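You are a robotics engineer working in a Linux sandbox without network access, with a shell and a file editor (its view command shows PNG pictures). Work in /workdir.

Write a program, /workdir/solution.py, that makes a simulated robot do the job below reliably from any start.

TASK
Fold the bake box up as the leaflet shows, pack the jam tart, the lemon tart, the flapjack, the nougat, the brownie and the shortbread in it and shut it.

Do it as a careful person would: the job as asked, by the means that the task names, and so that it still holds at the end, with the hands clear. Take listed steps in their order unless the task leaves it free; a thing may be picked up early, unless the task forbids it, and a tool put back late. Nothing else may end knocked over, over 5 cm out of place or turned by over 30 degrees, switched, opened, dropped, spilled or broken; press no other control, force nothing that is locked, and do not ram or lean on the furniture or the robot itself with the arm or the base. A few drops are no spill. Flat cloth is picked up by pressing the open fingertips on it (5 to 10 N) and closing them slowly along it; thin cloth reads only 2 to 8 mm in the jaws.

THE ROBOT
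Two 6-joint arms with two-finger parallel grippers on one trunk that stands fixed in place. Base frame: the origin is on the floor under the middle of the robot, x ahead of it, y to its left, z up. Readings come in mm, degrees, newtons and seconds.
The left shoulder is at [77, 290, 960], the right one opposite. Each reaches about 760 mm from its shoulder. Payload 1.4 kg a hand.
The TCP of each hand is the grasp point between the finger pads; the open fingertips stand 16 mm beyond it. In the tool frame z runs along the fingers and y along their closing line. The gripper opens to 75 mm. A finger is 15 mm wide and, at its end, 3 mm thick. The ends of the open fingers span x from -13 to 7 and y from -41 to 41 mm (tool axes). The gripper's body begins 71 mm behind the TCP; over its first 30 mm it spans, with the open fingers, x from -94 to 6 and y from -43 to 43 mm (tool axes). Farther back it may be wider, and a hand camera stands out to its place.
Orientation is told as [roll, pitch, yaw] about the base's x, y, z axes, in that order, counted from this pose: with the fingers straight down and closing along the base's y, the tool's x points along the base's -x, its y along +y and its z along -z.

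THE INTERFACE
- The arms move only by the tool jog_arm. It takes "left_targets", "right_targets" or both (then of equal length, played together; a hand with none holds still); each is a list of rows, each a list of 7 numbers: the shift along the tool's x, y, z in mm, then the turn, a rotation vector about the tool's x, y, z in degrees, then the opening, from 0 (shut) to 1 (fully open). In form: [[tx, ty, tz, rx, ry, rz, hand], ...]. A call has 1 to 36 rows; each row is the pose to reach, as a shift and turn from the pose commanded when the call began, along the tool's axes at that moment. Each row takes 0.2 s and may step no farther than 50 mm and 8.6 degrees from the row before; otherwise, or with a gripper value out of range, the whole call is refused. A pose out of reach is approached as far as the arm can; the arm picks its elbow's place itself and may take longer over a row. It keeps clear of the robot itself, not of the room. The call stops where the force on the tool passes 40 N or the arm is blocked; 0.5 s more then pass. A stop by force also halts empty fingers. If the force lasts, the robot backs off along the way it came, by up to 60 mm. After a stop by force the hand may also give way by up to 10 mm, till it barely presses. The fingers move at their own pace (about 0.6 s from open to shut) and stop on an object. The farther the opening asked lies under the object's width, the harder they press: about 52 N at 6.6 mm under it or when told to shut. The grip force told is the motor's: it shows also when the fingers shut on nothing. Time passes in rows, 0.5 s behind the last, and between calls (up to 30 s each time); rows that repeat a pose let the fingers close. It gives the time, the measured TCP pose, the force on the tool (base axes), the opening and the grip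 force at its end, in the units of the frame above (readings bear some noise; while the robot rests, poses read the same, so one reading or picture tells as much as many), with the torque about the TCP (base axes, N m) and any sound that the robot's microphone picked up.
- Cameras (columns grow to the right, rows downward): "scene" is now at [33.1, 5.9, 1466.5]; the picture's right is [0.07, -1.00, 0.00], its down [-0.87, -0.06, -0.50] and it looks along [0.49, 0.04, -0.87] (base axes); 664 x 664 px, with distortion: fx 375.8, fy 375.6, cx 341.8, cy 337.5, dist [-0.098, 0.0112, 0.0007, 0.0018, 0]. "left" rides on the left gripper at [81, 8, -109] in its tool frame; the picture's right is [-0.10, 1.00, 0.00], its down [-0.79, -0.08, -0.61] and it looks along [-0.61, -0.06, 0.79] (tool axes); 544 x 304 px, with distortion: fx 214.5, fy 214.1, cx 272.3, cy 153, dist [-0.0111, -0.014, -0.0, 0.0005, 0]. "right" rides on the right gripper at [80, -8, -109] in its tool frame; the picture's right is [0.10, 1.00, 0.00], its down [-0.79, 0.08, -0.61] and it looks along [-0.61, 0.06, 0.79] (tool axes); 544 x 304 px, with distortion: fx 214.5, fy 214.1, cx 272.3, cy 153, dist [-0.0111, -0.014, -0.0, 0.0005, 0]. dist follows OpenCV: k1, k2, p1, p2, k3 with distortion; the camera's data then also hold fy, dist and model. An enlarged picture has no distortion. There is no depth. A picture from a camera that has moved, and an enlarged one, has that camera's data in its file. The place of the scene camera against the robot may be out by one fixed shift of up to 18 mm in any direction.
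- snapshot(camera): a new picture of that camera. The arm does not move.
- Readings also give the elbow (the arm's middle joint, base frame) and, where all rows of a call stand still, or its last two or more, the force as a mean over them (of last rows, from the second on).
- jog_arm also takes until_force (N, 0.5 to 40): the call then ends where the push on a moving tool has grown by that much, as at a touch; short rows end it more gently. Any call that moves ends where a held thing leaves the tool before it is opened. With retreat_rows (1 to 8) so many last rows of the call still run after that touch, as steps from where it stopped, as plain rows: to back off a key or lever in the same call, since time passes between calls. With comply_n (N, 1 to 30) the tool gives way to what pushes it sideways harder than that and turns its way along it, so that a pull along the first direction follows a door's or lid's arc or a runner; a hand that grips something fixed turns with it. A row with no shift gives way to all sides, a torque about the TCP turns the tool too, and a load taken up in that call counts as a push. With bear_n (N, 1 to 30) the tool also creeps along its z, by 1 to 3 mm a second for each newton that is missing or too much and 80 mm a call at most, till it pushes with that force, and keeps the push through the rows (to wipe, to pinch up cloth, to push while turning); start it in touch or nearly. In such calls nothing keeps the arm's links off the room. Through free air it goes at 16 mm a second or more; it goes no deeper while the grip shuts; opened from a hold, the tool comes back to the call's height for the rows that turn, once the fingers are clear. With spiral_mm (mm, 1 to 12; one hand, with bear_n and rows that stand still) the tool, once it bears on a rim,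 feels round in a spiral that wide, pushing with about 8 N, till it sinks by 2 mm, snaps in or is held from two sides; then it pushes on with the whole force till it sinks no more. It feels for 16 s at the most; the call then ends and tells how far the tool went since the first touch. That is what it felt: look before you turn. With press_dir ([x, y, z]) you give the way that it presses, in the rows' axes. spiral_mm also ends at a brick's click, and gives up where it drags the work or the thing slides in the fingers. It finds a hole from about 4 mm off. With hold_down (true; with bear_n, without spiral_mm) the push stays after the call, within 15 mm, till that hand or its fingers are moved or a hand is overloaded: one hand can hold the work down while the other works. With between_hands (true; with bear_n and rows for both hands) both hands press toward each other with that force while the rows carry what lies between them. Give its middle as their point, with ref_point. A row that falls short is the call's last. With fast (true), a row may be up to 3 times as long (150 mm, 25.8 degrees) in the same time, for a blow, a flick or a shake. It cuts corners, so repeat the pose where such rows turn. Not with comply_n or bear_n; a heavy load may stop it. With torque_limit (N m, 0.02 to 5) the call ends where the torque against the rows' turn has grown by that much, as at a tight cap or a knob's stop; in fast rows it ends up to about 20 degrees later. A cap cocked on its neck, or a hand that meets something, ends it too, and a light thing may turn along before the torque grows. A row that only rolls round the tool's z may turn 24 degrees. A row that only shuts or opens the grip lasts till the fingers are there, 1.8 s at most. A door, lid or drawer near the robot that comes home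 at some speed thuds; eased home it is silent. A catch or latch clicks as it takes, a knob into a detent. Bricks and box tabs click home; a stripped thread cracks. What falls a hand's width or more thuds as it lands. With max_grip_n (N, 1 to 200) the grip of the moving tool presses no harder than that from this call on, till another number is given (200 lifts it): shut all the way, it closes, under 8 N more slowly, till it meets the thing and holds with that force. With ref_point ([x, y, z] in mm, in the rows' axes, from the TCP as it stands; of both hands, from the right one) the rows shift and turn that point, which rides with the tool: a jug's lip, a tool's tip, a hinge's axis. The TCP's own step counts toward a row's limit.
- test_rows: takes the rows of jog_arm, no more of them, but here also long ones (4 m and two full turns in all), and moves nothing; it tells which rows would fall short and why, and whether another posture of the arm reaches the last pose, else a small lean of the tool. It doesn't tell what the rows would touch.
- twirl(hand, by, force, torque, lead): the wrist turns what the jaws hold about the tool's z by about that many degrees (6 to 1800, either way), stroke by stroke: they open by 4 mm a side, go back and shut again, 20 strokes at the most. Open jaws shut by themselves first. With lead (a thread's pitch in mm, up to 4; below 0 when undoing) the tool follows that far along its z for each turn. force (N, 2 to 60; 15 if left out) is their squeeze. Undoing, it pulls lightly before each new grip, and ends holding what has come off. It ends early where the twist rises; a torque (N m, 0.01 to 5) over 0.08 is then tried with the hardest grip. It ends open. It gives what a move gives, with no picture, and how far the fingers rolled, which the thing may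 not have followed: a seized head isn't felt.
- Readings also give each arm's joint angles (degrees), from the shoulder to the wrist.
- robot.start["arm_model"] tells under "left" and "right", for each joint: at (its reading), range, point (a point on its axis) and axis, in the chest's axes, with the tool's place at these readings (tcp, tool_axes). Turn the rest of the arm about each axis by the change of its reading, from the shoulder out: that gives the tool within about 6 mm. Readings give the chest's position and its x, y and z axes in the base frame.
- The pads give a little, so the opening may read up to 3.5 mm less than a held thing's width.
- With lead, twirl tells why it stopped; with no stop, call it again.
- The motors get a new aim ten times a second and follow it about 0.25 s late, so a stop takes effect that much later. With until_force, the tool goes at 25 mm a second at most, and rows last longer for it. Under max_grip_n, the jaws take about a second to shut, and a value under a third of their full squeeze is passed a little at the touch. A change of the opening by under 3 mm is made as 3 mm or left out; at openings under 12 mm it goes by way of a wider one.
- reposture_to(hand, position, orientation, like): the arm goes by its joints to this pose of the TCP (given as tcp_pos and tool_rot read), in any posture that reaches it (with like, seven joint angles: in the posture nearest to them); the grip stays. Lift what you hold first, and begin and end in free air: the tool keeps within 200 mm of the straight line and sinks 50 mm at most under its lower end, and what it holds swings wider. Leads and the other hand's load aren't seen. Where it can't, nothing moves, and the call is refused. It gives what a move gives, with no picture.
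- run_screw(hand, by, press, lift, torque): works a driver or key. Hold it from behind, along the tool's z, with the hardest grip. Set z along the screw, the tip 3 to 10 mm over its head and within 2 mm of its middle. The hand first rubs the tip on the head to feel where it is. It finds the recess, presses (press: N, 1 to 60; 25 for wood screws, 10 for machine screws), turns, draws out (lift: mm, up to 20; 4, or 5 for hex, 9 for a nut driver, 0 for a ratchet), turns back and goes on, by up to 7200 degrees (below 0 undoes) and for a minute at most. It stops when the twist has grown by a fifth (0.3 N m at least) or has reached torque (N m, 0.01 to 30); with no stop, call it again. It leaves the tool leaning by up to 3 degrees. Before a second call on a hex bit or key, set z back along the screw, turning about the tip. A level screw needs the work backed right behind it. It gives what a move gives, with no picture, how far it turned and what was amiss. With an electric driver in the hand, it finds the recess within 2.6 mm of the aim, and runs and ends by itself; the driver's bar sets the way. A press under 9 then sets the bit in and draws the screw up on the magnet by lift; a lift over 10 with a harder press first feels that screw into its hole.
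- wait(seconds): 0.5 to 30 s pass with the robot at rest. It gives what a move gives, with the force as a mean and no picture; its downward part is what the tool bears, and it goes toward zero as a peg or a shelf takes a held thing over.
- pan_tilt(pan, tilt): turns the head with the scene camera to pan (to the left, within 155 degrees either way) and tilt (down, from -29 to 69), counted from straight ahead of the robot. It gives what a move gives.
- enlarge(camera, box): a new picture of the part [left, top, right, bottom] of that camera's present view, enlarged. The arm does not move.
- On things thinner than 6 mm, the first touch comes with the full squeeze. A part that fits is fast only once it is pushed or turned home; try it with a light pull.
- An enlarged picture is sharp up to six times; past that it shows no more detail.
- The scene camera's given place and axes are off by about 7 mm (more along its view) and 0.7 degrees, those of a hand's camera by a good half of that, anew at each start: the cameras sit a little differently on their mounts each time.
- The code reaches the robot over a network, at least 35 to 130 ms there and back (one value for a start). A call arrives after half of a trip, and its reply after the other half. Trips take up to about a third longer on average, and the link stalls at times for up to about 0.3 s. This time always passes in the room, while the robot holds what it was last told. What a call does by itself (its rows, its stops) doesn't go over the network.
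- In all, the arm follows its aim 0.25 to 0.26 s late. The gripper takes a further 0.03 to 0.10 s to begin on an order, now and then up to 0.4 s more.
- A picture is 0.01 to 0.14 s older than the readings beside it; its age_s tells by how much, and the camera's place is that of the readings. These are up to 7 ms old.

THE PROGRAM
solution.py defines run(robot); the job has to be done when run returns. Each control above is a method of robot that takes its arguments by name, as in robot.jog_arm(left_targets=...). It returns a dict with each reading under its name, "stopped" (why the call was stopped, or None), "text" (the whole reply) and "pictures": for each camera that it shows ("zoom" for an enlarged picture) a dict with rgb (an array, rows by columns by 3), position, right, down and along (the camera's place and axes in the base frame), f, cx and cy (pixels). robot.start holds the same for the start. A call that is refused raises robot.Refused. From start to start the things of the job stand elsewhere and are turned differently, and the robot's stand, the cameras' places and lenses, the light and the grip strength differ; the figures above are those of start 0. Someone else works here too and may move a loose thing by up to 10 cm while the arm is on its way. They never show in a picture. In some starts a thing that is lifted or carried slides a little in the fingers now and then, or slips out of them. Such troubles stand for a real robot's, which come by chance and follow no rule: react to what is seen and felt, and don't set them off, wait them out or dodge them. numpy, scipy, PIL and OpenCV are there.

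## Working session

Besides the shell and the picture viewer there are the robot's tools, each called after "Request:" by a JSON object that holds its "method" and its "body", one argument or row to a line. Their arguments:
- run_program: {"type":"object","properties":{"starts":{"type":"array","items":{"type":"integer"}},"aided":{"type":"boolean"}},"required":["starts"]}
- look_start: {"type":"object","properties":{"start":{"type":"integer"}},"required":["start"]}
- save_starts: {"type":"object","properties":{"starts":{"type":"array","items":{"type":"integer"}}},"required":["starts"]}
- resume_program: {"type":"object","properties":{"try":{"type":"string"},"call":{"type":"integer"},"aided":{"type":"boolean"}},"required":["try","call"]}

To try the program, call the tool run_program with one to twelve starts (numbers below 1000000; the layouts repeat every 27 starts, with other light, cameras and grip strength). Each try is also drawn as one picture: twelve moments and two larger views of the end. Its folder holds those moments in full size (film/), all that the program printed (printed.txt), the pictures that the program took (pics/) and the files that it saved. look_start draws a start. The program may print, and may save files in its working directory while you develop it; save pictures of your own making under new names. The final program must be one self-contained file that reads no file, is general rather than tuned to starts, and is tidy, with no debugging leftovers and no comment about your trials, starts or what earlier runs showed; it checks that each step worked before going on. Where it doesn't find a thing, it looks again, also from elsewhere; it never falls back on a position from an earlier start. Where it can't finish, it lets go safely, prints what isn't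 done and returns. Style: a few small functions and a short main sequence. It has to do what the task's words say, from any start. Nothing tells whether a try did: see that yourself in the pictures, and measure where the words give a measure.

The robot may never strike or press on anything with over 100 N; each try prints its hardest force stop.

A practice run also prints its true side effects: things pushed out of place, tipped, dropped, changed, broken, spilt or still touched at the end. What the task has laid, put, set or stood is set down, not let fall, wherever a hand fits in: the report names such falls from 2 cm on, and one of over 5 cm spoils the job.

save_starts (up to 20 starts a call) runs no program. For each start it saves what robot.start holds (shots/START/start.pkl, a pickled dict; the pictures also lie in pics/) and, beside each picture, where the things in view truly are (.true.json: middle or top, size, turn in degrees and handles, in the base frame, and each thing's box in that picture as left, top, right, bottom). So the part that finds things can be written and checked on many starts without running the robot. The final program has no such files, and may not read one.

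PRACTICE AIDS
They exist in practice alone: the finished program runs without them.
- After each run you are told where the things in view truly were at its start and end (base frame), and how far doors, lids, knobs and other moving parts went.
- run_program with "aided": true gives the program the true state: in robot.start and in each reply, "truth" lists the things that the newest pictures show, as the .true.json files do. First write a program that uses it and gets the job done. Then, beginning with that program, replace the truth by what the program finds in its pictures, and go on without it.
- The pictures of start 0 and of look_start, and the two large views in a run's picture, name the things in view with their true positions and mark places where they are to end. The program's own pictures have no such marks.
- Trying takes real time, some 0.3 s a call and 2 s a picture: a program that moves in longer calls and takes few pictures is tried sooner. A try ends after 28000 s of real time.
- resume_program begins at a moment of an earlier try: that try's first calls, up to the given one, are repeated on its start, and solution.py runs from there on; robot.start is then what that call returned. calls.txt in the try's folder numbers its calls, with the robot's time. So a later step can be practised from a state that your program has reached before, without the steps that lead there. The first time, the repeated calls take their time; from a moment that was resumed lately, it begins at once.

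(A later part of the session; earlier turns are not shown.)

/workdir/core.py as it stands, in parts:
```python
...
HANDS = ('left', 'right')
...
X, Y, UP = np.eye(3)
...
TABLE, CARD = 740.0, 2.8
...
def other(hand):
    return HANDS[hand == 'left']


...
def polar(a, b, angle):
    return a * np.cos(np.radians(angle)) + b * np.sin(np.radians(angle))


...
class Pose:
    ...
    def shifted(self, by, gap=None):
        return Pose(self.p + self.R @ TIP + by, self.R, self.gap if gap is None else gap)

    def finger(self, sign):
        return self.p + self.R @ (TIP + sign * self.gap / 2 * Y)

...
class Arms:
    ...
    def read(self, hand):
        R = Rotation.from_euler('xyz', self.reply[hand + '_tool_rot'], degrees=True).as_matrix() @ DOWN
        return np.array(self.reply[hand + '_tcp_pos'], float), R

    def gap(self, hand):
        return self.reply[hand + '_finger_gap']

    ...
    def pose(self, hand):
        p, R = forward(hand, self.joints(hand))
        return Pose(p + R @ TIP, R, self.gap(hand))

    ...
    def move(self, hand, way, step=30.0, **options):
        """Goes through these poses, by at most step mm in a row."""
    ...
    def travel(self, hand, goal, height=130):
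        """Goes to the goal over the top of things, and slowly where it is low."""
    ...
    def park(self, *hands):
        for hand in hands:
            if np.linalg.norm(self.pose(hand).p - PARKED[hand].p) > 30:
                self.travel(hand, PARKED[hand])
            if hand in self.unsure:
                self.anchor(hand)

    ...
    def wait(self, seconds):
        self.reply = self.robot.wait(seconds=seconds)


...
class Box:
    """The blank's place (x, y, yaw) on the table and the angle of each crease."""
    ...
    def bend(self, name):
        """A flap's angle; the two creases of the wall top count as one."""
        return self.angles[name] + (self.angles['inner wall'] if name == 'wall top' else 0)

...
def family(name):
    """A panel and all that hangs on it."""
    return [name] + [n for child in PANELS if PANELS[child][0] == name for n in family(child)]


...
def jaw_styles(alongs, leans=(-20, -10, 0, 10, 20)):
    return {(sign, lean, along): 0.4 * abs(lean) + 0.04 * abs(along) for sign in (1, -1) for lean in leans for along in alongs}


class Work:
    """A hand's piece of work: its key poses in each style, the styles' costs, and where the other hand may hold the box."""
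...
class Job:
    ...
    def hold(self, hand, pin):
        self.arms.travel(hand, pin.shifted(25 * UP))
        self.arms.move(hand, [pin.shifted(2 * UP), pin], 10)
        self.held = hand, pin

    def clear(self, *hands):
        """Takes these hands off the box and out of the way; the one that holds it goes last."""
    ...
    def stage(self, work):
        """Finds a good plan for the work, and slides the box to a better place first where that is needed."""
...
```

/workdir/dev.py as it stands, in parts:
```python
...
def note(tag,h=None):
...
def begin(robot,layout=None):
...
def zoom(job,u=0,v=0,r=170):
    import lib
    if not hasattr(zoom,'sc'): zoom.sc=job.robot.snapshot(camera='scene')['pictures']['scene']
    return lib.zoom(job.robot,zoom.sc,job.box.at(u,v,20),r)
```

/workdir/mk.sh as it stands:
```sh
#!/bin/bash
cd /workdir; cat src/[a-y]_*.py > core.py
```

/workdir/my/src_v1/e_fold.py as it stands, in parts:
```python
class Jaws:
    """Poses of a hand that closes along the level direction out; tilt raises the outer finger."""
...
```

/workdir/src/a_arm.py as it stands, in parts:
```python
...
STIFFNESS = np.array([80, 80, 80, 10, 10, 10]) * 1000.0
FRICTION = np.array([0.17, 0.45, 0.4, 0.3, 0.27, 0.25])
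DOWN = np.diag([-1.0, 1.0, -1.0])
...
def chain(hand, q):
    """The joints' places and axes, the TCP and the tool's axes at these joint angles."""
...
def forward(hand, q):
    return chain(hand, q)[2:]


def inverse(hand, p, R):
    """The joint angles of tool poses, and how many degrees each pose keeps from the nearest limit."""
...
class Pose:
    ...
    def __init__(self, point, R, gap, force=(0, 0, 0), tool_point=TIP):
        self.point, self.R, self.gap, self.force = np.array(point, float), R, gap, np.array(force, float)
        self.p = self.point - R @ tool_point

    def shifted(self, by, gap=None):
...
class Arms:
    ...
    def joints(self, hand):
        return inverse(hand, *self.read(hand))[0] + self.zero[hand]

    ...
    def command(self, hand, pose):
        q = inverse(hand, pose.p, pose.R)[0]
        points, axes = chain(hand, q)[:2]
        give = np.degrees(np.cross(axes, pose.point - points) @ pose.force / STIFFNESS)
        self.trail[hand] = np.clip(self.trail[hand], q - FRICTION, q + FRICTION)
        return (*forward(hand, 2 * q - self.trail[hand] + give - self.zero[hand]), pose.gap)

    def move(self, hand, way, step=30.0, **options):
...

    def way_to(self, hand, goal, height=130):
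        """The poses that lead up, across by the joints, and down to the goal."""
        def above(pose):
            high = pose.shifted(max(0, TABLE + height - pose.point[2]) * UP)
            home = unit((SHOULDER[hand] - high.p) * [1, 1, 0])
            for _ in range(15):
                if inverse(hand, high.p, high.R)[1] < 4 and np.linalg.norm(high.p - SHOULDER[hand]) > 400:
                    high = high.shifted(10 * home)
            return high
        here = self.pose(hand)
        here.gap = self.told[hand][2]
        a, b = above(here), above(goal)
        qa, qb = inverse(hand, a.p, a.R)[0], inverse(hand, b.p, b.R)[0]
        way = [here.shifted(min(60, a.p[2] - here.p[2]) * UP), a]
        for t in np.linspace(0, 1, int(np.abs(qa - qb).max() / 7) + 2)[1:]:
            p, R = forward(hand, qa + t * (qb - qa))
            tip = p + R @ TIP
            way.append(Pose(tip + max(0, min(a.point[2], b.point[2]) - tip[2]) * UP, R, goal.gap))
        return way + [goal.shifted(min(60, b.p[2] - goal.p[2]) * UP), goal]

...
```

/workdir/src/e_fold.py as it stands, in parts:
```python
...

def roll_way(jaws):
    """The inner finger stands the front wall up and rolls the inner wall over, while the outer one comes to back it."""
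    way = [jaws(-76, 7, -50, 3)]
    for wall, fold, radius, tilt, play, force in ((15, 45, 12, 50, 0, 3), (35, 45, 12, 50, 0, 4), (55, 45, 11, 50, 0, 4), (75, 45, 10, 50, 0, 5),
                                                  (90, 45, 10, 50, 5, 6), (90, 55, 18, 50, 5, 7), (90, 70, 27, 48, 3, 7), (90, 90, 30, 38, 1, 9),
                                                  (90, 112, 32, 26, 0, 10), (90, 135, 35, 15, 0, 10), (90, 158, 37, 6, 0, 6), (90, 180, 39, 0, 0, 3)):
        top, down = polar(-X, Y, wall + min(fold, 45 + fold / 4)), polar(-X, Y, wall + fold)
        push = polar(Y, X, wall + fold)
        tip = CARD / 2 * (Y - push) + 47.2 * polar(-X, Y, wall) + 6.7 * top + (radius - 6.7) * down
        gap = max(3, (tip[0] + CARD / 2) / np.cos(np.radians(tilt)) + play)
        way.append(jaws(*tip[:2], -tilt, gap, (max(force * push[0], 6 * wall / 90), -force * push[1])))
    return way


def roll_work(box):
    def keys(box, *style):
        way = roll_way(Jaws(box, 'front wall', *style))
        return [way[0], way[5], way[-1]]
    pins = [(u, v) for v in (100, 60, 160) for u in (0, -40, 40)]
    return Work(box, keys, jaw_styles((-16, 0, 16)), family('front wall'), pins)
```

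View /workdir/my/v.jpg

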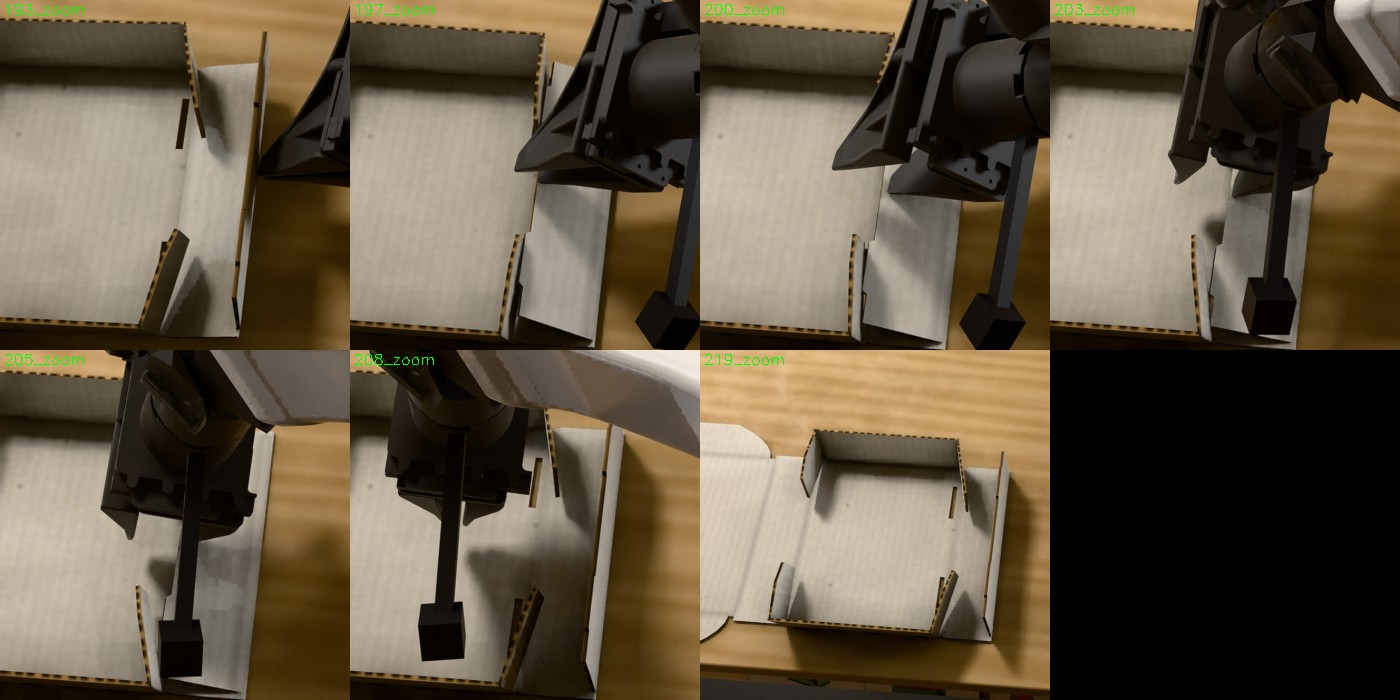

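```bash
cd /workdir; python3 - <<'E'
s=open('src/e_fold.py').read()
a=s.index('def roll_way')
s=s[:a]+'''def carry_pose(jaws, fold, wall, gap, force=0):
    """The jaws hold the inner wall, which rested at the angle fold, and the front wall stands at the angle wall."""
    lean = min(90 - fold, 45) * (1 - wall / 90)
    tip = CARD / 2 * Y + 47.2 * polar(-X, Y, wall) + 28 * polar(-X, Y, np.interp(wall, [0, 10], [fold, 90 - lean]))
    return jaws(*tip[:2], -lean, gap, force * polar(-Y, X, wall)[:2], finger=0)


def carry_work(box):
    def keys(box, *style):
        return [carry_pose(Jaws(box, 'front wall', *style), box.bend('wall top'), wall, 28) for wall in (0, 45, 90)]
    return Work(box, keys, jaw_styles((-16, 0, 16)), family('front wall'), [(u, v) for v in (20, 35) for u in (0, -25, 25)])


def raise_front(job):
    """Takes the raised inner wall by its faces and carries the front wall up with it."""
    hand, style, pin = job.stage(carry_work(job.box))
    job.hold(other(hand), pin)
    start = carry_pose(Jaws(job.box, 'front wall', *style), job.box.bend('wall top'), 0, 28)
    job.arms.travel(hand, start.shifted(-50 * start.R[:, 2]), 100)
    job.look(hand, 'wall top')
    jaws, fold = Jaws(job.box, 'front wall', *style), job.box.bend('wall top')
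    start = carry_pose(jaws, fold, 0, 28)
    job.arms.move(hand, [start.shifted(-50 * start.R[:, 2]), start] + [start.shifted(0 * UP, 0)] * 5, 12, max_grip_n=30)
    note('  pinched', hand)
    way = [carry_pose(jaws, fold, wall, 0, min(5, wall / 4)) for wall in np.linspace(5, 92, 16)]
    job.arms.move(hand, way + way[-1:] * 12)
    note('  carried', hand)
    back = [carry_pose(jaws, fold, wall, gap, force) for wall, gap, force in ((80, 0, 3), (68, 0, 1.5), (58, 0, 0), (58, 30, 0), (58, 30, 0))]
    job.arms.move(hand, back + [back[-1].shifted(-45 * back[-1].R[:, 2])], 12)
    job.look(hand, 'front wall', 'wall top')


'''+s[a:]
s=s.replace("""    way = [jaws(-76, 7, -50, 3)]
    for wall, fold, radius, tilt, play, force in ((15, 45, 12, 50, 0, 3), (35, 45, 12, 50, 0, 4), (55, 45, 11, 50, 0, 4), (75, 45, 10, 50, 0, 5),
                                                  (90, 45, 10, 50, 5, 6),""","""    way = [jaws(-52, 36, -50, 3)]
    for wall, fold, radius, tilt, play, force in ((50, 35, 5, 50, 0, 1), (63, 35, 6, 50, 0, 2), (76, 35, 7, 50, 0, 4), (90, 35, 8, 50, 0, 6),
                                                  (90, 45, 12, 50, 5, 7),""")
open('src/e_fold.py','w').write(s)
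E
./mk.sh; cat > solution.py <<'E'
import sys; sys.path.insert(0,'/workdir')
from dev import *
def run(robot):
    job=begin(robot,18); A=job.arms
    job.box=Box([335,193,0],{'right side':80,'left side':78,'right back ear':87.5,'left back ear':90,'left front ear':77,'right front ear':76,'front wall':0,'wall top':37,'inner wall':5})
    A.park(*HANDS)
    try:
        raise_front(job); zoom(job,0,-70,110)
        hand,style,pin=job.stage(roll_work(job.box))
        job.hold(other(hand),pin)
        jaws=Jaws(job.box,'front wall',*style); way=roll_way(jaws); off=50*UP+33*jaws.out
        A.travel(hand,way[0].shifted(off),100); job.look(hand)
        jaws=Jaws(job.box,'front wall',*style); way=roll_way(jaws)
        A.move(hand,[way[0].shifted(off),way[0]],12,max_grip_n=30); note('down',hand)
        for k in range(1,13):
            A.move(hand,way[k:k+1],6); e=A.pose(hand).finger(-style[0])-way[k].finger(-style[0])
            note('%d g%.0f e %.0f %.0f'%(k,way[k].gap,-e@jaws.out,e[2]),hand)
            if k in (2,5,7,9,10,12): zoom(job,0,-70,110)
        P=way[-1]; P.gap=3
        if 6<A.gap(hand)<25:
          for F in (20,40):
            A.move(hand,[P]*6,max_grip_n=F); note('pinch',hand); robot.snapshot(camera=hand)
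        g=min(75,A.gap(hand)+25)
        A.move(hand,[way[-1].shifted(0*UP,g)]*4+[way[-1].shifted(60*UP,g)],12); note('off',hand)
    except Trouble as e: print(e)
    job.clear(*HANDS); job.look(None); zoom(job)
E
awk '$2>420 && $2<430' runs/042_start18/calls.txt
```

```text
142 421.2 s jog_arm
143 421.2 s snapshot
144 426.9 s jog_arm
```

Request:
{"method": "resume_program", "body": {
  "try": "042_start18",
  "call": 144,
  "aided": true
}}

```text
start 18: the program ran to its end; ended at 518 s after 48 calls; force stops 0; side effects: none; picture: runs/043_start18/film.png
truly, at the start (base frame, mm): bake box middle [405.0, 189.0, 741.0], turned -89.0 degrees; jam tart middle [385.0, -54.0, 752.0], turned -176.0 degrees; bake box inside top [407.0, 189.0, 743.0], turned -89.0 degrees; lemon tart middle [309.0, -53.0, 752.0], turned 172.0 degrees; flapjack middle [384.0, -129.0, 753.0], turned -177.0 degrees; nougat middle [308.0, -128.0, 754.0], turned 176.0 degrees; brownie middle [383.0, -204.0, 754.0], turned -173.0 degrees; shortbread middle [307.0, -203.0, 752.0], turned 174.0 degrees; baking tray middle [346.0, -129.0, 744.0], turned 179.0 degrees; bake box right front ear middle [304.0, 72.0, 741.0], turned to -0.0 degrees (shut 90.0, open 0.0); bake box front wall middle [305.0, 187.0, 741.0], turned to -0.0 degrees (shut 90.0, open 0.0); bake box right side middle [407.0, 73.0, 741.0], turned to 0.0 degrees (shut 90.0, open 0.0); bake box wall top middle [278.0, 186.0, 741.0], turned to -0.0 degrees (shut 90.0, open 0.0); bake box inner wall middle [251.0, 186.0, 741.0], turned to 0.0 degrees (shut 90.0, open 0.0); bake box right back ear middle [507.0, 75.0, 741.0], turned to 0.0 degrees (shut 90.0, open 0.0); bake box left front ear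 middle [300.0, 302.0, 741.0], turned to -0.0 degrees (shut 90.0, open 0.0)
truly, at the end (base frame, mm): bake box middle [338.0, 191.0, 742.0], turned 0.0 degrees; jam tart middle [385.0, -54.0, 752.0], turned -176.0 degrees; bake box inside top [338.0, 192.0, 743.0], turned 0.0 degrees; lemon tart middle [309.0, -53.0, 752.0], turned 172.0 degrees; flapjack middle [384.0, -129.0, 753.0], turned -177.0 degrees; nougat middle [308.0, -128.0, 754.0], turned 176.0 degrees; brownie middle [383.0, -204.0, 754.0], turned -173.0 degrees; shortbread middle [307.0, -203.0, 752.0], turned 174.0 degrees; bake box left lid wing middle [234.0, 389.0, 742.0], turned to 0.1 degrees (shut 90.0, open 0.0); bake box lid flap middle [339.0, 477.0, 742.0], turned to 0.1 degrees (shut 90.0, open 0.0); bake box lid middle [339.0, 386.0, 741.0], turned to 0.0 degrees (shut 90.0, open 0.0); bake box left back ear middle [260.0, 264.0, 774.0], turned to 90.0 degrees (shut 90.0, open 0.0); bake box back wall middle [338.0, 291.0, 741.0], turned to -0.0 degrees (shut 90.0, open 0.0); bake box right lid wing middle [444.0, 389.0, 742.0], turned to 0.1 degrees (shut 90.0, open 0.0); bake box right back ear middle [416.0, 265.0, 774.0], turned to 87.7 degrees (shut 90.0, open 0.0); bake box left side middle [236.0, 191.0, 763.0], turned to 63.1 degrees (shut 90.0, open 0.0)
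truly, parts that move: bake box right front ear turns from 90 (shut) to 0 (open) degrees: -0 at the start, -0 to 158.3 on the way, 104 at the end; bake box front wall turns from 90 (shut) to 0 (open) degrees: -0 at the start, -0 to 122.8 on the way, 90.1 at the end; bake box right side turns from 90 (shut) to 0 (open) degrees: 0 at the start, 0 to 88.8 on the way, 64.5 at the end; bake box wall top turns from 90 (shut) to 0 (open) degrees: -0 at the start, -0 to 52 on the way, 40.3 at the end; bake box inner wall turns from 90 (shut) to 0 (open) degrees: 0 at the start, -8 to 4.9 on the way, 2.1 at the end; bake box right back ear turns from 90 (shut) to 0 (open) degrees: 0 at the start, 0 to 87.7 on the way, 87.7 at the end; bake box left front ear turns from 90 (shut) to 0 (open) degrees: -0 at the start, -0 to 135.5 on the way, 104.5 at the end; bake box left side turns from 90 (shut) to 0 (open) degrees: 78.7 at the start, 63.1 to 78.7 on the way, 63.1 at the end
428 plan 13 -> 16 [array([390., 210.,  20.]), 'left', ('right side', 1, 0)] LBE 90 RBE 88 LS 78 [335 192   0   0] 
428 plan 13 right (-1, 10, -16)   
443   look [-1.5 -0.4 -1.4] IW 5 WT 37 RS 80  
447   pinched WT 39 RFE 76  g 2.3 f 33
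454   carried IW -8 WT 14 FW 86 RFE 88 LFE 88 [337 192   0   0] g 2.3 f 33
458   look IW -1 WT 27 LS 75 FW 45 RS 76  
471 plan 18 right (-1, 10, -16)   
481   look [-2.4  0.3 -1.9] RFE 76  
483 down   g 3.9 f 0
485 1 g3 e 8 6 WT 31 FW 63 RFE 80 LFE 80  g 3.7 f 0
486 2 g3 e 7 4 FW 73 RFE 84 LFE 84  g 3.7 f 0
487 3 g3 e 8 5 WT 36 FW 82 RFE 87 LFE 87  g 3.7 f 0
488 4 g8 e 5 2 FW 93 RFE 102 LFE 102  g 6.7 f 0
490 5 g19 e 8 7 RFE 104  g 18.4 f 0
491 6 g29 e 8 12 FW 96 RFE 114 LFE 112  g 29.0 f 0
492 7 g42 e 10 19 FW 102 RFE 145 LFE 135  g 41.4 f 0
493 8 g40 e 13 20 FW 107 RFE 150  g 41.2 f 0
494 9 g35 e 15 20 IW 1 WT 41 FW 110 RFE 152  g 35.2 f 0
496 10 g30 e 20 24 WT 44 FW 116 RFE 155  g 29.2 f 0
498 11 g21 e 28 28 WT 48 FW 120 RFE 158  g 22.5 f 1
499 12 g10 e 31 30 WT 52 FW 122  g 10.6 f 3
501 pinch WT 50  g 3.0 f 0
503 pinch   g 3.0 f 0
506 off WT 40 FW 90 RFE 104 LFE 104  g 28.1 f 0
518   look LS 63
```

```bash
cd /workdir; ./mont.py -1 'pics/*zoom.png@-8:' -w 350 -c 4
```

```text
/workdir/runs/043_start18 8
```

View /workdir/my/v.jpg

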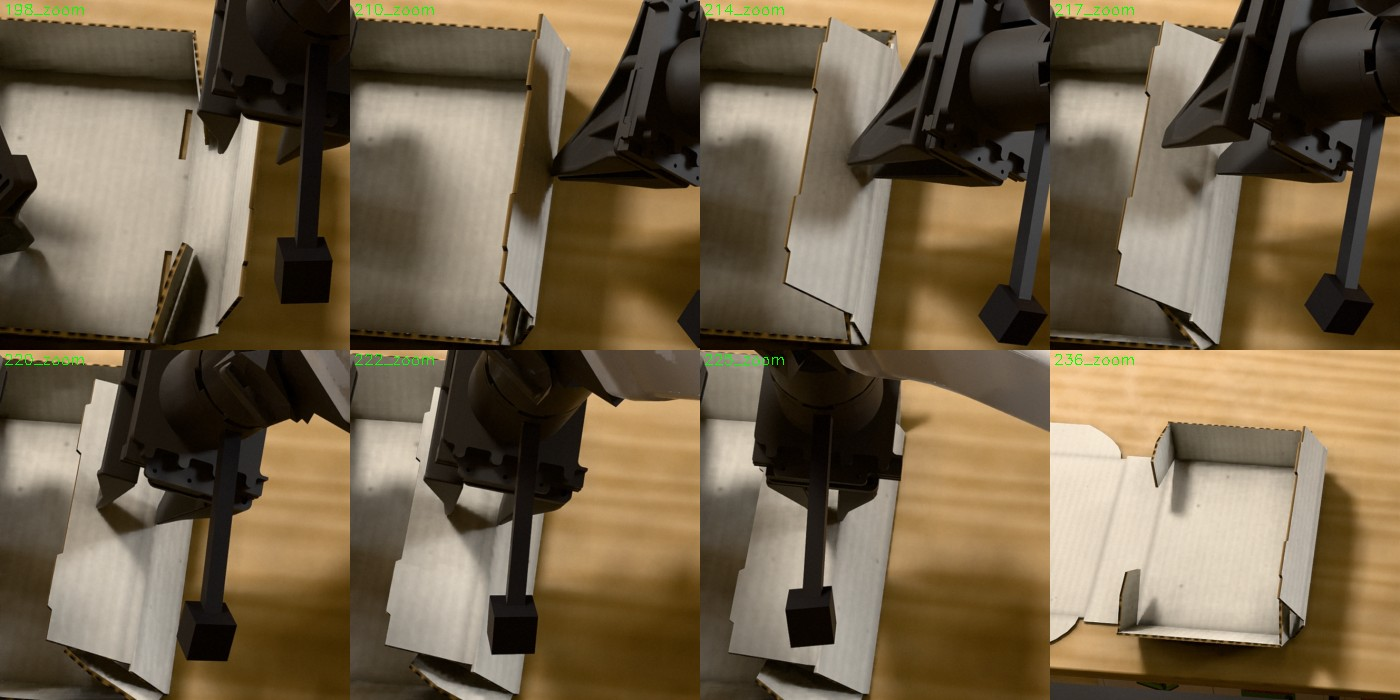

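```bash
cd /workdir; python3 - <<'E'
s=open('src/a_arm.py').read()
s=s.replace("""        return (*forward(hand, 2 * q - self.trail[hand] + give - self.zero[hand]), pose.gap)
""","""        return (*forward(hand, 2 * q - self.trail[hand] + give + pose.extra - self.zero[hand]), pose.gap)
""")
s=s.replace("""        self.p = self.point - R @ tool_point
""","""        self.p, self.extra = self.point - R @ tool_point, np.zeros(6)
""")
s=s.replace("""    def way_to(self""","""    def follow(self, hand, way, most=8.0, extra=np.zeros(6), **options):
        \"\"\"Goes pose by pose, and makes up for what the soft joints lag with up to so much more force.\"\"\"
        for pose in way:
            pose.extra = extra
            self.move(hand, [pose], 14, **options)
            extra = extra + 0.8 * (inverse(hand, pose.p, pose.R)[0] - self.joints(hand))
            extra = extra * min(1, most / np.abs(np.radians(extra) * STIFFNESS / LEVERS).max())
        return extra

    def way_to(self""")
s=s.replace("FRICTION = ","LEVERS = np.array([400, 400, 350, 220, 170, 60])\nFRICTION = ")
open('src/a_arm.py','w').write(s)
s=open('src/e_fold.py').read()
a=s.index('def roll_way'); b=s.index('def roll_work')
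s=s[:a]+'''def roll_way(jaws):
    """The inner finger stands the front wall up and rolls the inner wall over, while the outer one comes to back it."""
    way = [jaws(-52, 36, -50, 3)]
    for wall, fold, radius, tilt, play, inward, down in (
            (50, 30, 4, 50, 0, 0, 0), (70, 30, 4, 50, 0, 1.5, 0), (86, 30, 5, 52, 4, 3, 0), (87, 35, 14, 55, 8, 3, 0), (88, 45, 22, 58, 4, 3, 0.5),
            (89, 60, 27, 54, 2, 3, 1.5), (90, 75, 29, 46, 1, 3, 3), (90, 90, 30, 38, 0, 3, 4.5), (90, 105, 31, 30, 0, 3, 5.5), (90, 120, 33, 22, 0, 3.5, 6),
            (90, 135, 35, 15, 0, 4, 5), (90, 150, 36, 9, 0, 4.5, 4), (90, 165, 38, 4, 0, 5, 3), (90, 180, 39, 0, 0, 5, 2)):
        top, flap = polar(-X, Y, wall + min(fold, 45 + fold / 4)), polar(-X, Y, wall + fold)
        tip = CARD / 2 * (Y - polar(Y, X, wall + fold)) + 47.2 * polar(-X, Y, wall) + 6.7 * top + (radius - 6.7) * flap
        way.append(jaws(*tip[:2], -tilt, max(3, (tip[0] + CARD / 2) / np.cos(np.radians(tilt)) + play), (inward, down)))
    return way


'''+s[b:]
open('src/e_fold.py','w').write(s)
E
./mk.sh; cat > solution.py <<'E'
import sys; sys.path.insert(0,'/workdir')
from dev import *
def run(robot):
    job=begin(robot,18); A=job.arms
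    job.box=Box([337,192,0],{'right side':76,'left side':75,'right back ear':87.5,'left back ear':90,'left front ear':77,'right front ear':76,'front wall':45,'wall top':27,'inner wall':-1})
    A.park(*HANDS)
    try:
        hand,style,pin=job.stage(roll_work(job.box))
        job.hold(other(hand),pin)
        jaws=Jaws(job.box,'front wall',*style); way=roll_way(jaws); off=50*UP+33*jaws.out
        A.travel(hand,way[0].shifted(off),100); job.look(hand)
        jaws=Jaws(job.box,'front wall',*style); way=roll_way(jaws)
        A.move(hand,[way[0].shifted(off),way[0]],12,max_grip_n=30); note('down',hand); x=np.zeros(6)
        for k in range(1,15):
            x=A.follow(hand,way[k:k+1],8,x); e=A.pose(hand).finger(-style[0])-way[k].finger(-style[0])
            pts,ax,p,R=chain(hand,A.joints(hand)); F=np.linalg.lstsq(np.cross(ax,way[k].point-pts),np.radians(x)*STIFFNESS,rcond=None)[0]+way[k].force
            note('%d g%.0f e %.0f %.0f F %.0f %.0f'%(k,way[k].gap,-e@jaws.out,e[2],-F@jaws.out,-F[2]),hand)
            if k in (3,5,7,9,11,14): zoom(job,0,-70,110)
        P=way[-1]; P.gap=3
        if 6<A.gap(hand)<25:
          for F in (20,40):
            A.move(hand,[P]*6,max_grip_n=F); note('pinch',hand); robot.snapshot(camera=hand)
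        g=min(75,A.gap(hand)+25)
        A.move(hand,[way[-1].shifted(0*UP,g)]*4+[way[-1].shifted(60*UP,g)],12); note('off',hand)
    except Trouble as e: print(e)
    job.clear(*HANDS); job.look(None); zoom(job)
E
awk '$2>460 && $2<476' runs/043_start18/calls.txt
```

```text
157 463.1 s jog_arm
158 465.7 s jog_arm
159 471.1 s jog_arm
160 474.8 s jog_arm
```

Request:
{"method": "resume_program", "body": {
  "try": "043_start18",
  "call": 159,
  "aided": true
}}

```text
start 18: the program ran to its end; ended at 519 s after 38 calls; force stops 0; side effects: none; picture: runs/044_start18/film.png
truly, at the start (base frame, mm): bake box middle [405.0, 189.0, 741.0], turned -89.0 degrees; jam tart middle [385.0, -54.0, 752.0], turned -176.0 degrees; bake box inside top [407.0, 189.0, 743.0], turned -89.0 degrees; lemon tart middle [309.0, -53.0, 752.0], turned 172.0 degrees; flapjack middle [384.0, -129.0, 753.0], turned -177.0 degrees; nougat middle [308.0, -128.0, 754.0], turned 176.0 degrees; brownie middle [383.0, -204.0, 754.0], turned -173.0 degrees; shortbread middle [307.0, -203.0, 752.0], turned 174.0 degrees; baking tray middle [346.0, -129.0, 744.0], turned 179.0 degrees; bake box right front ear middle [304.0, 72.0, 741.0], turned to -0.0 degrees (shut 90.0, open 0.0); bake box front wall middle [305.0, 187.0, 741.0], turned to -0.0 degrees (shut 90.0, open 0.0); bake box right side middle [407.0, 73.0, 741.0], turned to 0.0 degrees (shut 90.0, open 0.0); bake box wall top middle [278.0, 186.0, 741.0], turned to -0.0 degrees (shut 90.0, open 0.0); bake box inner wall middle [251.0, 186.0, 741.0], turned to 0.0 degrees (shut 90.0, open 0.0); bake box right back ear middle [507.0, 75.0, 741.0], turned to 0.0 degrees (shut 90.0, open 0.0); bake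 box left front ear middle [300.0, 302.0, 741.0], turned to -0.0 degrees (shut 90.0, open 0.0)
truly, at the end (base frame, mm): bake box middle [338.0, 191.0, 742.0], turned 0.0 degrees; jam tart middle [385.0, -54.0, 752.0], turned -176.0 degrees; bake box inside top [338.0, 193.0, 743.0], turned 0.0 degrees; lemon tart middle [309.0, -53.0, 752.0], turned 172.0 degrees; flapjack middle [384.0, -129.0, 753.0], turned -177.0 degrees; nougat middle [308.0, -128.0, 754.0], turned 176.0 degrees; brownie middle [383.0, -204.0, 754.0], turned -173.0 degrees; shortbread middle [307.0, -203.0, 752.0], turned 174.0 degrees; bake box left lid wing middle [234.0, 390.0, 742.0], turned to 0.1 degrees (shut 90.0, open 0.0); bake box lid flap middle [339.0, 477.0, 742.0], turned to 0.1 degrees (shut 90.0, open 0.0); bake box lid middle [339.0, 386.0, 741.0], turned to 0.0 degrees (shut 90.0, open 0.0); bake box left back ear middle [268.0, 264.0, 770.0], turned to 90.0 degrees (shut 90.0, open 0.0); bake box back wall middle [338.0, 291.0, 742.0], turned to -0.0 degrees (shut 90.0, open 0.0); bake box right lid wing middle [444.0, 389.0, 742.0], turned to 0.1 degrees (shut 90.0, open 0.0); bake box right back ear middle [408.0, 265.0, 769.0], turned to 87.7 degrees (shut 90.0, open 0.0); bake box left side middle [242.0, 191.0, 765.0], turned to 78.7 degrees (shut 90.0, open 0.0)
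truly, parts that move: bake box right front ear turns from 90 (shut) to 0 (open) degrees: -0 at the start, -0 to 118 on the way, 86 at the end; bake box front wall turns from 90 (shut) to 0 (open) degrees: -0 at the start, -0 to 94.1 on the way, 73.3 at the end; bake box right side turns from 90 (shut) to 0 (open) degrees: 0 at the start, 0 to 80.4 on the way, 80.3 at the end; bake box wall top turns from 90 (shut) to 0 (open) degrees: -0 at the start, -0 to 74.8 on the way, 64.6 at the end; bake box inner wall turns from 90 (shut) to 0 (open) degrees: 0 at the start, -8 to 10.5 on the way, 5.5 at the end; bake box right back ear turns from 90 (shut) to 0 (open) degrees: 0 at the start, 0 to 87.7 on the way, 87.7 at the end; bake box left front ear turns from 90 (shut) to 0 (open) degrees: -0 at the start, -0 to 118.2 on the way, 85.5 at the end; bake box left lid wing turns from 90 (shut) to 0 (open) degrees: 0.1 at the start, 0.1 to 0.1 on the way, 0.1 at the end
473 plan 17 right (-1, 10, -16) LBE 90 RBE 88 LS 75 [338 191   0   0] 
482   look [-1.1 -0.6 -1.1] WT 27 FW 45 RFE 76  
484 down   g 3.9 f 0
485 1 g3 e -2 0 F 1 0 WT 34 FW 49 LFE 77  g 3.9 f 0
486 2 g3 e 3 2 F 1 -1 FW 74 RFE 84 LFE 84  g 3.9 f 0
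488 3 g3 e 3 3 F 2 -1 FW 88 RFE 94 LFE 94  g 3.7 f 0
489 4 g17 e 2 2 F 1 -0 WT 36  g 16.6 f 0
489 5 g30 e -1 -0 F 2 1 WT 41 FW 89 RFE 98 LFE 98  g 29.4 f 0
491 6 g41 e 1 1 F 2 2 WT 47 IW 3 FW 94 RFE 106 LFE 107  g 41.6 f 1
492 7 g42 e -2 2 F 4 5 WT 57 IW 5 LFE 112 RFE 111  g 41.6 f 0
493 8 g39 e -3 4 F 7 9 WT 62 IW 7 LFE 114 RFE 114  g 38.4 f 0
494 9 g36 e -3 9 F 10 14 WT 65  g 35.2 f 0
495 10 g34 e -2 16 F 9 14 IW 10 LFE 116 RFE 116  g 35.2 f 0
496 11 g30 e 1 23 F 8 13 WT 67  g 31.5 f 0
497 12 g24 e 6 30 F 7 12   g 26.0 f 0
498 13 g18 e 12 35 F 6 10 WT 71  g 16.8 f 0
500 14 g10 e 19 38 F 5 9 LFE 118  g 9.0 f 0
502 pinch WT 74 FW 92  g 2.3 f 2
504 pinch RFE 118  g 2.3 f 2
507 off IW 6 WT 65 FW 73 RFE 86 LFE 86  g 27.6 f 0
519   look LS 79
```

```bash
cd /workdir; ./mont.py -1 'pics/*zoom.png@-7:' -w 350 -c 4
```

```text
/workdir/runs/044_start18 7
```

View /workdir/my/v.jpg

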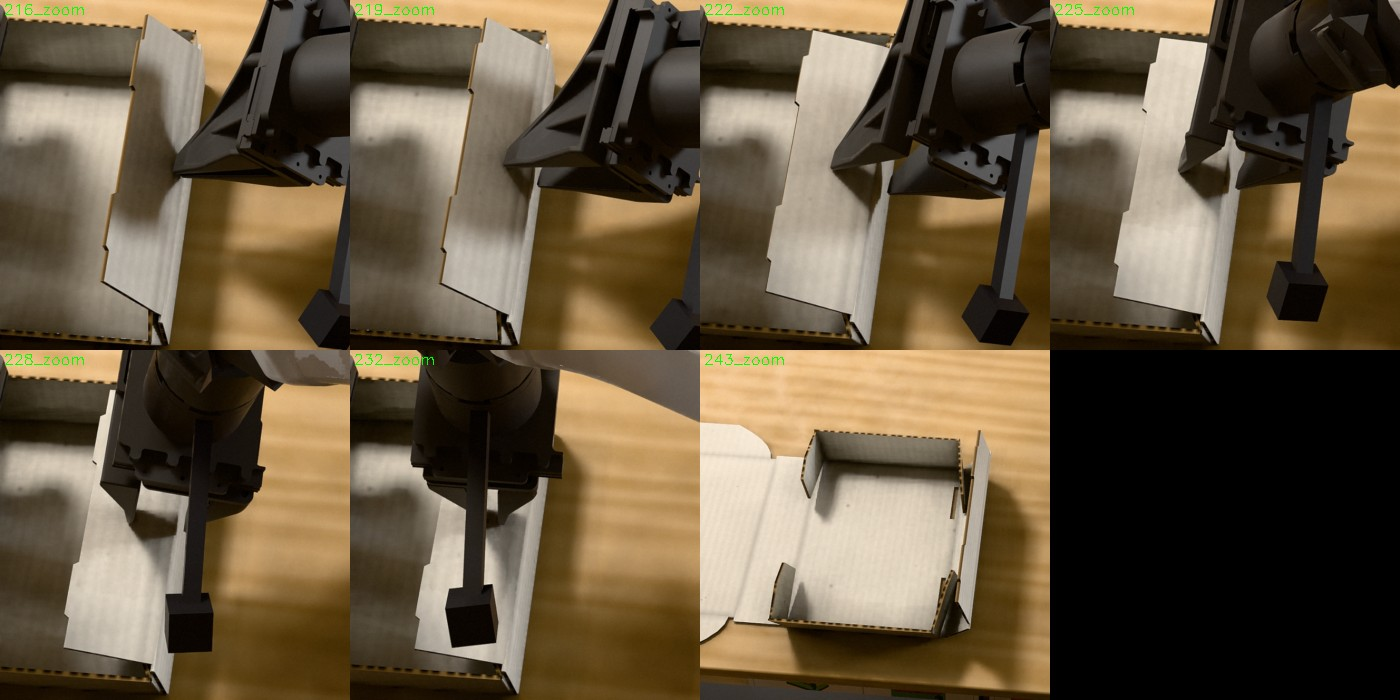

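```bash
cd /workdir; awk '$2>88 && $2<93' runs/041_start18/calls.txt; cat > solution.py <<'E'
import sys; sys.path.insert(0,'/workdir')
from dev import *
def run(robot):
    job=begin(robot,18); A=job.arms; hand='left'
    job.box=Box([406,189,-89],{'left side':82}); A.park(*HANDS)
    style=(1,0,0); d=62
    for F,hold in ((8,1),(8,30),(18,5),(28,5),(34,5)):
        jaws=Jaws(job.box,'left side',*style)
        A.travel(hand,jaws(d,22,0,75),80) if F==8 and hold==1 else None
        try:
            A.move(hand,[jaws(d,7,0,75)]+[jaws(d,1,0,75)]*2+[jaws(d,CARD,0,75,(0,10))],10,max_grip_n=200)
            way=[jaws(d,CARD,tilt,(d*np.sin(np.radians(angle))+2)/np.cos(np.radians(angle-90-tilt)),(0,10)) for angle,tilt in zip(np.linspace(95,136,10),np.linspace(3,36,10))]
            A.move(hand,way); note('over',hand)
            r=39; P=lambda a,F:jaws(-r*np.cos(np.radians(a)),3+r*np.sin(np.radians(a)),36,way[-1].gap,(0,F),finger=1)
            A.move(hand,[P(138,F/2),P(140+F/4,F),P(140+F/4,F)],10); A.wait(hold); note('F %d %s'%(F,A.reply['left_force']),hand)
            if F==28: zoom(job,-70,0,110)
            A.move(hand,[P(138,3),jaws(d,CARD,30,55,(0,6)),jaws(d,CARD,15,70,(0,4)),jaws(d,8,0,75),jaws(d,22,0,75)],14)
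        except Trouble as e: print(e); A.park(hand); break
        job.look(hand)
    job.clear(*HANDS); job.look(None)
E
```

```text
39 88.8 s jog_arm
40 89.8 s jog_arm
41 89.9 s snapshot
42 92.7 s jog_arm
```

Request:
{"method": "resume_program", "body": {
  "try": "041_start18",
  "call": 41,
  "aided": true
}}

```text
start 18: the program ran to its end; ended at 203 s after 38 calls; force stops 0; side effects: none; picture: runs/045_start18/film.png
truly, at the start (base frame, mm): bake box middle [405.0, 189.0, 741.0], turned -89.0 degrees; jam tart middle [385.0, -54.0, 752.0], turned -176.0 degrees; bake box inside top [407.0, 189.0, 743.0], turned -89.0 degrees; lemon tart middle [309.0, -53.0, 752.0], turned 172.0 degrees; flapjack middle [384.0, -129.0, 753.0], turned -177.0 degrees; nougat middle [308.0, -128.0, 754.0], turned 176.0 degrees; brownie middle [383.0, -204.0, 754.0], turned -173.0 degrees; shortbread middle [307.0, -203.0, 752.0], turned 174.0 degrees; baking tray middle [346.0, -129.0, 744.0], turned 179.0 degrees; bake box right front ear middle [304.0, 72.0, 741.0], turned to -0.0 degrees (shut 90.0, open 0.0); bake box front wall middle [305.0, 187.0, 741.0], turned to -0.0 degrees (shut 90.0, open 0.0); bake box right side middle [407.0, 73.0, 741.0], turned to 0.0 degrees (shut 90.0, open 0.0); bake box wall top middle [278.0, 186.0, 741.0], turned to -0.0 degrees (shut 90.0, open 0.0); bake box inner wall middle [251.0, 186.0, 741.0], turned to 0.0 degrees (shut 90.0, open 0.0); bake box right back ear middle [507.0, 75.0, 741.0], turned to 0.0 degrees (shut 90.0, open 0.0); bake box left front ear middle [300.0, 302.0, 741.0], turned to -0.0 degrees (shut 90.0, open 0.0)
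truly, at the end (base frame, mm): bake box middle [406.0, 184.0, 742.0], turned -89.0 degrees; jam tart middle [385.0, -54.0, 752.0], turned -176.0 degrees; bake box inside top [408.0, 184.0, 743.0], turned -89.0 degrees; lemon tart middle [309.0, -53.0, 752.0], turned 172.0 degrees; flapjack middle [384.0, -129.0, 753.0], turned -177.0 degrees; nougat middle [308.0, -128.0, 754.0], turned 176.0 degrees; brownie middle [383.0, -204.0, 754.0], turned -173.0 degrees; shortbread middle [307.0, -203.0, 752.0], turned 174.0 degrees; bake box left front ear middle [302.0, 277.0, 765.0], turned to -0.3 degrees (shut 90.0, open 0.0); bake box left side middle [404.0, 279.0, 765.0], turned to 81.8 degrees (shut 90.0, open 0.0); bake box inner wall middle [252.0, 181.0, 742.0], turned to -0.0 degrees (shut 90.0, open 0.0); bake box wall top middle [279.0, 182.0, 742.0], turned to -0.0 degrees (shut 90.0, open 0.0); bake box front wall middle [306.0, 182.0, 742.0], turned to 0.0 degrees (shut 90.0, open 0.0); baking tray middle [346.0, -129.0, 744.0], turned 179.0 degrees; bake box left back ear middle [504.0, 281.0, 765.0], turned to -0.3 degrees (shut 90.0, open 0.0)
truly, parts that move: bake box right front ear turns from 90 (shut) to 0 (open) degrees: -0 at the start, -0 to -0 on the way, -0 at the end; bake box front wall turns from 90 (shut) to 0 (open) degrees: -0 at the start, -0 to 0.1 on the way, 0 at the end; bake box right side turns from 90 (shut) to 0 (open) degrees: 0 at the start, 0 to 0 on the way, 0 at the end; bake box wall top turns from 90 (shut) to 0 (open) degrees: -0 at the start, -0 to -0 on the way, -0 at the end; bake box inner wall turns from 90 (shut) to 0 (open) degrees: 0 at the start, 0 to 0 on the way, -0 at the end; bake box right back ear turns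 from 90 (shut) to 0 (open) degrees: 0 at the start, 0 to 0 on the way, 0 at the end; bake box left front ear turns from 90 (shut) to 0 (open) degrees: -0 at the start, -7 to -0 on the way, -0.3 at the end; bake box left side turns from 90 (shut) to 0 (open) degrees: 0 at the start, 0 to 137.8 on the way, 81.8 at the end
105 over LS 127 [406 191 -89   0] g 46.0 f 0
108 F 8 [-0.7, 1.9, 8.5]  [406 189 -89   0] g 46.0 f 0
110   look [-0.5 -0.3 -0.7] LS 82 [406 187 -89   0] 
115 over LS 128 [406 189 -89   0] g 45.5 f 0
147 F 8 [-1.1, 2.8, 8.0]  [407 187 -89   0] g 45.5 f 0
150   look LS 82  
154 over LS 126  g 46.0 f 0
162 F 18 [-0.6, 3.9, 18.3]   g 45.3 f 0
165   look LS 82 [406 185 -89   0] 
170 over LS 127 [406 187 -89   0] g 45.5 f 0
178 F 28 [-1.6, 4.3, 28.0] LS 129  g 44.4 f 0
181   look LS 82 [406 184 -89   0] 
186 over LS 128 [406 186 -89   0] g 46.0 f 0
194 F 34 [-2.0, 5.0, 35.7] LS 131  g 44.4 f 0
198   look LS 82 [406 184 -89   0] 
203   look
```

```bash
cd /workdir; cat > solution.py <<'E'
import sys; sys.path.insert(0,'/workdir')
from dev import *
def run(robot):
    job=begin(robot,18); A=job.arms; hand='left'
    job.box=Box([406,189,-89],{'left side':82}); A.park(*HANDS)
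    style=(1,0,0); d=60
    for F,hold in ((8,30),(18,5),(28,5),(34,5)):
        jaws=Jaws(job.box,'left side',*style)
        A.travel(hand,jaws(d,22,0,75),80) if F==8 else None
        try:
            A.move(hand,[jaws(d,7,0,75)]+[jaws(d,1,0,75)]*2+[jaws(d,CARD,0,75,(0,12))],10,max_grip_n=200)
            way=[jaws(d,CARD,tilt,(d*np.sin(np.radians(angle))+2)/np.cos(np.radians(angle-90-tilt)),(0,12),share=.3) for angle,tilt in zip(np.linspace(95,146,10),np.linspace(3,36,10))]
            A.move(hand,way); note('over',hand)
            r=37; P=lambda a,F,T:jaws(-r*np.cos(np.radians(a)),3+r*np.sin(np.radians(a)),T,way[-1].gap,(0,F),finger=1)
            A.move(hand,[P(142,F/2,28),P(142+F/5,F,15),P(142+F/5,F,15)],10); A.wait(hold); note('F %d %s'%(F,A.reply['left_force']),hand)
            if F==28: zoom(job,-70,0,110)
            A.move(hand,[P(140,5,33),jaws(d,CARD,30,55,(0,6)),jaws(d,CARD,15,70,(0,4)),jaws(d,8,0,75),jaws(d,22,0,75)],14)
        except Trouble as e: print(e); A.park(hand); break
        job.look(hand)
    job.clear(*HANDS); job.look(None)
E
```

```text
(no output)
```

Request:
{"method": "resume_program", "body": {
  "try": "041_start18",
  "call": 41,
  "aided": true
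}}

```text
start 18: the program ran to its end; ended at 190 s after 32 calls; force stops 0; side effects: none; picture: runs/046_start18/film.png
truly, at the start (base frame, mm): bake box middle [405.0, 189.0, 741.0], turned -89.0 degrees; jam tart middle [385.0, -54.0, 752.0], turned -176.0 degrees; bake box inside top [407.0, 189.0, 743.0], turned -89.0 degrees; lemon tart middle [309.0, -53.0, 752.0], turned 172.0 degrees; flapjack middle [384.0, -129.0, 753.0], turned -177.0 degrees; nougat middle [308.0, -128.0, 754.0], turned 176.0 degrees; brownie middle [383.0, -204.0, 754.0], turned -173.0 degrees; shortbread middle [307.0, -203.0, 752.0], turned 174.0 degrees; baking tray middle [346.0, -129.0, 744.0], turned 179.0 degrees; bake box right front ear middle [304.0, 72.0, 741.0], turned to -0.0 degrees (shut 90.0, open 0.0); bake box front wall middle [305.0, 187.0, 741.0], turned to -0.0 degrees (shut 90.0, open 0.0); bake box right side middle [407.0, 73.0, 741.0], turned to 0.0 degrees (shut 90.0, open 0.0); bake box wall top middle [278.0, 186.0, 741.0], turned to -0.0 degrees (shut 90.0, open 0.0); bake box inner wall middle [251.0, 186.0, 741.0], turned to 0.0 degrees (shut 90.0, open 0.0); bake box right back ear middle [507.0, 75.0, 741.0], turned to 0.0 degrees (shut 90.0, open 0.0); bake box left front ear middle [300.0, 302.0, 741.0], turned to -0.0 degrees (shut 90.0, open 0.0)
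truly, at the end (base frame, mm): bake box middle [407.0, 179.0, 742.0], turned -88.0 degrees; jam tart middle [385.0, -54.0, 752.0], turned -176.0 degrees; bake box inside top [409.0, 179.0, 743.0], turned -88.0 degrees; lemon tart middle [309.0, -53.0, 752.0], turned 172.0 degrees; flapjack middle [384.0, -129.0, 753.0], turned -177.0 degrees; nougat middle [308.0, -128.0, 754.0], turned 176.0 degrees; brownie middle [383.0, -204.0, 754.0], turned -173.0 degrees; shortbread middle [307.0, -203.0, 752.0], turned 174.0 degrees; bake box left front ear middle [302.0, 275.0, 765.0], turned to -12.7 degrees (shut 90.0, open 0.0); bake box left side middle [404.0, 272.0, 765.0], turned to 87.3 degrees (shut 90.0, open 0.0); bake box inner wall middle [253.0, 174.0, 742.0], turned to -0.0 degrees (shut 90.0, open 0.0); bake box wall top middle [280.0, 175.0, 742.0], turned to -0.0 degrees (shut 90.0, open 0.0); bake box front wall middle [307.0, 176.0, 742.0], turned to 0.0 degrees (shut 90.0, open 0.0); baking tray middle [346.0, -129.0, 744.0], turned 179.0 degrees; bake box left back ear middle [503.0, 281.0, 765.0], turned to -12.8 degrees (shut 90.0, open 0.0)
truly, parts that move: bake box right front ear turns from 90 (shut) to 0 (open) degrees: -0 at the start, -0 to -0 on the way, -0 at the end; bake box front wall turns from 90 (shut) to 0 (open) degrees: -0 at the start, -0 to 0.1 on the way, 0 at the end; bake box right side turns from 90 (shut) to 0 (open) degrees: 0 at the start, 0 to 0.1 on the way, 0 at the end; bake box wall top turns from 90 (shut) to 0 (open) degrees: -0 at the start, -0 to -0 on the way, -0 at the end; bake box inner wall turns from 90 (shut) to 0 (open) degrees: 0 at the start, 0 to 0 on the way, -0 at the end; bake box right back ear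 turns from 90 (shut) to 0 (open) degrees: 0 at the start, 0 to 0 on the way, 0 at the end; bake box left front ear turns from 90 (shut) to 0 (open) degrees: -0 at the start, -27.9 to -0 on the way, -12.7 at the end; bake box left side turns from 90 (shut) to 0 (open) degrees: 81.7 at the start, 81.7 to 146.6 on the way, 87.3 at the end
105 over LS 135 LFE -2 LBE -2 [407 190 -89   0] g 37.7 f 0
138 F 8 [1.4, 0.1, 4.9]  [406 188 -89   0] g 38.0 f 1
140   look [-0.4 -0.3 -1.1] LS 82 [406 186 -89   0] 
145 over LS 135  g 37.7 f 0
152 F 18 [-0.2, 2.0, 9.8] LS 139 LFE -7 LBE -7  g 38.2 f 2
155   look LS 83 LFE -1 LBE -1 [407 181 -88   0] 
160 over LS 136 [407 183 -88   0] g 38.0 f 0
167 F 28 [1.4, 2.1, 18.3] LS 144 LFE -17 LBE -17  g 38.6 f 4
170   look LS 86 LFE -4 LBE -4 [407 180 -88   0] 
175 over LS 136 [407 182 -88   0] g 37.5 f 0
182 F 34 [1.6, 2.7, 24.2] LS 147 LFE -28 LBE -28  g 38.2 f 2
185   look LS 87 LFE -13 LBE -13 [407 179 -88   0] 
190   look
```

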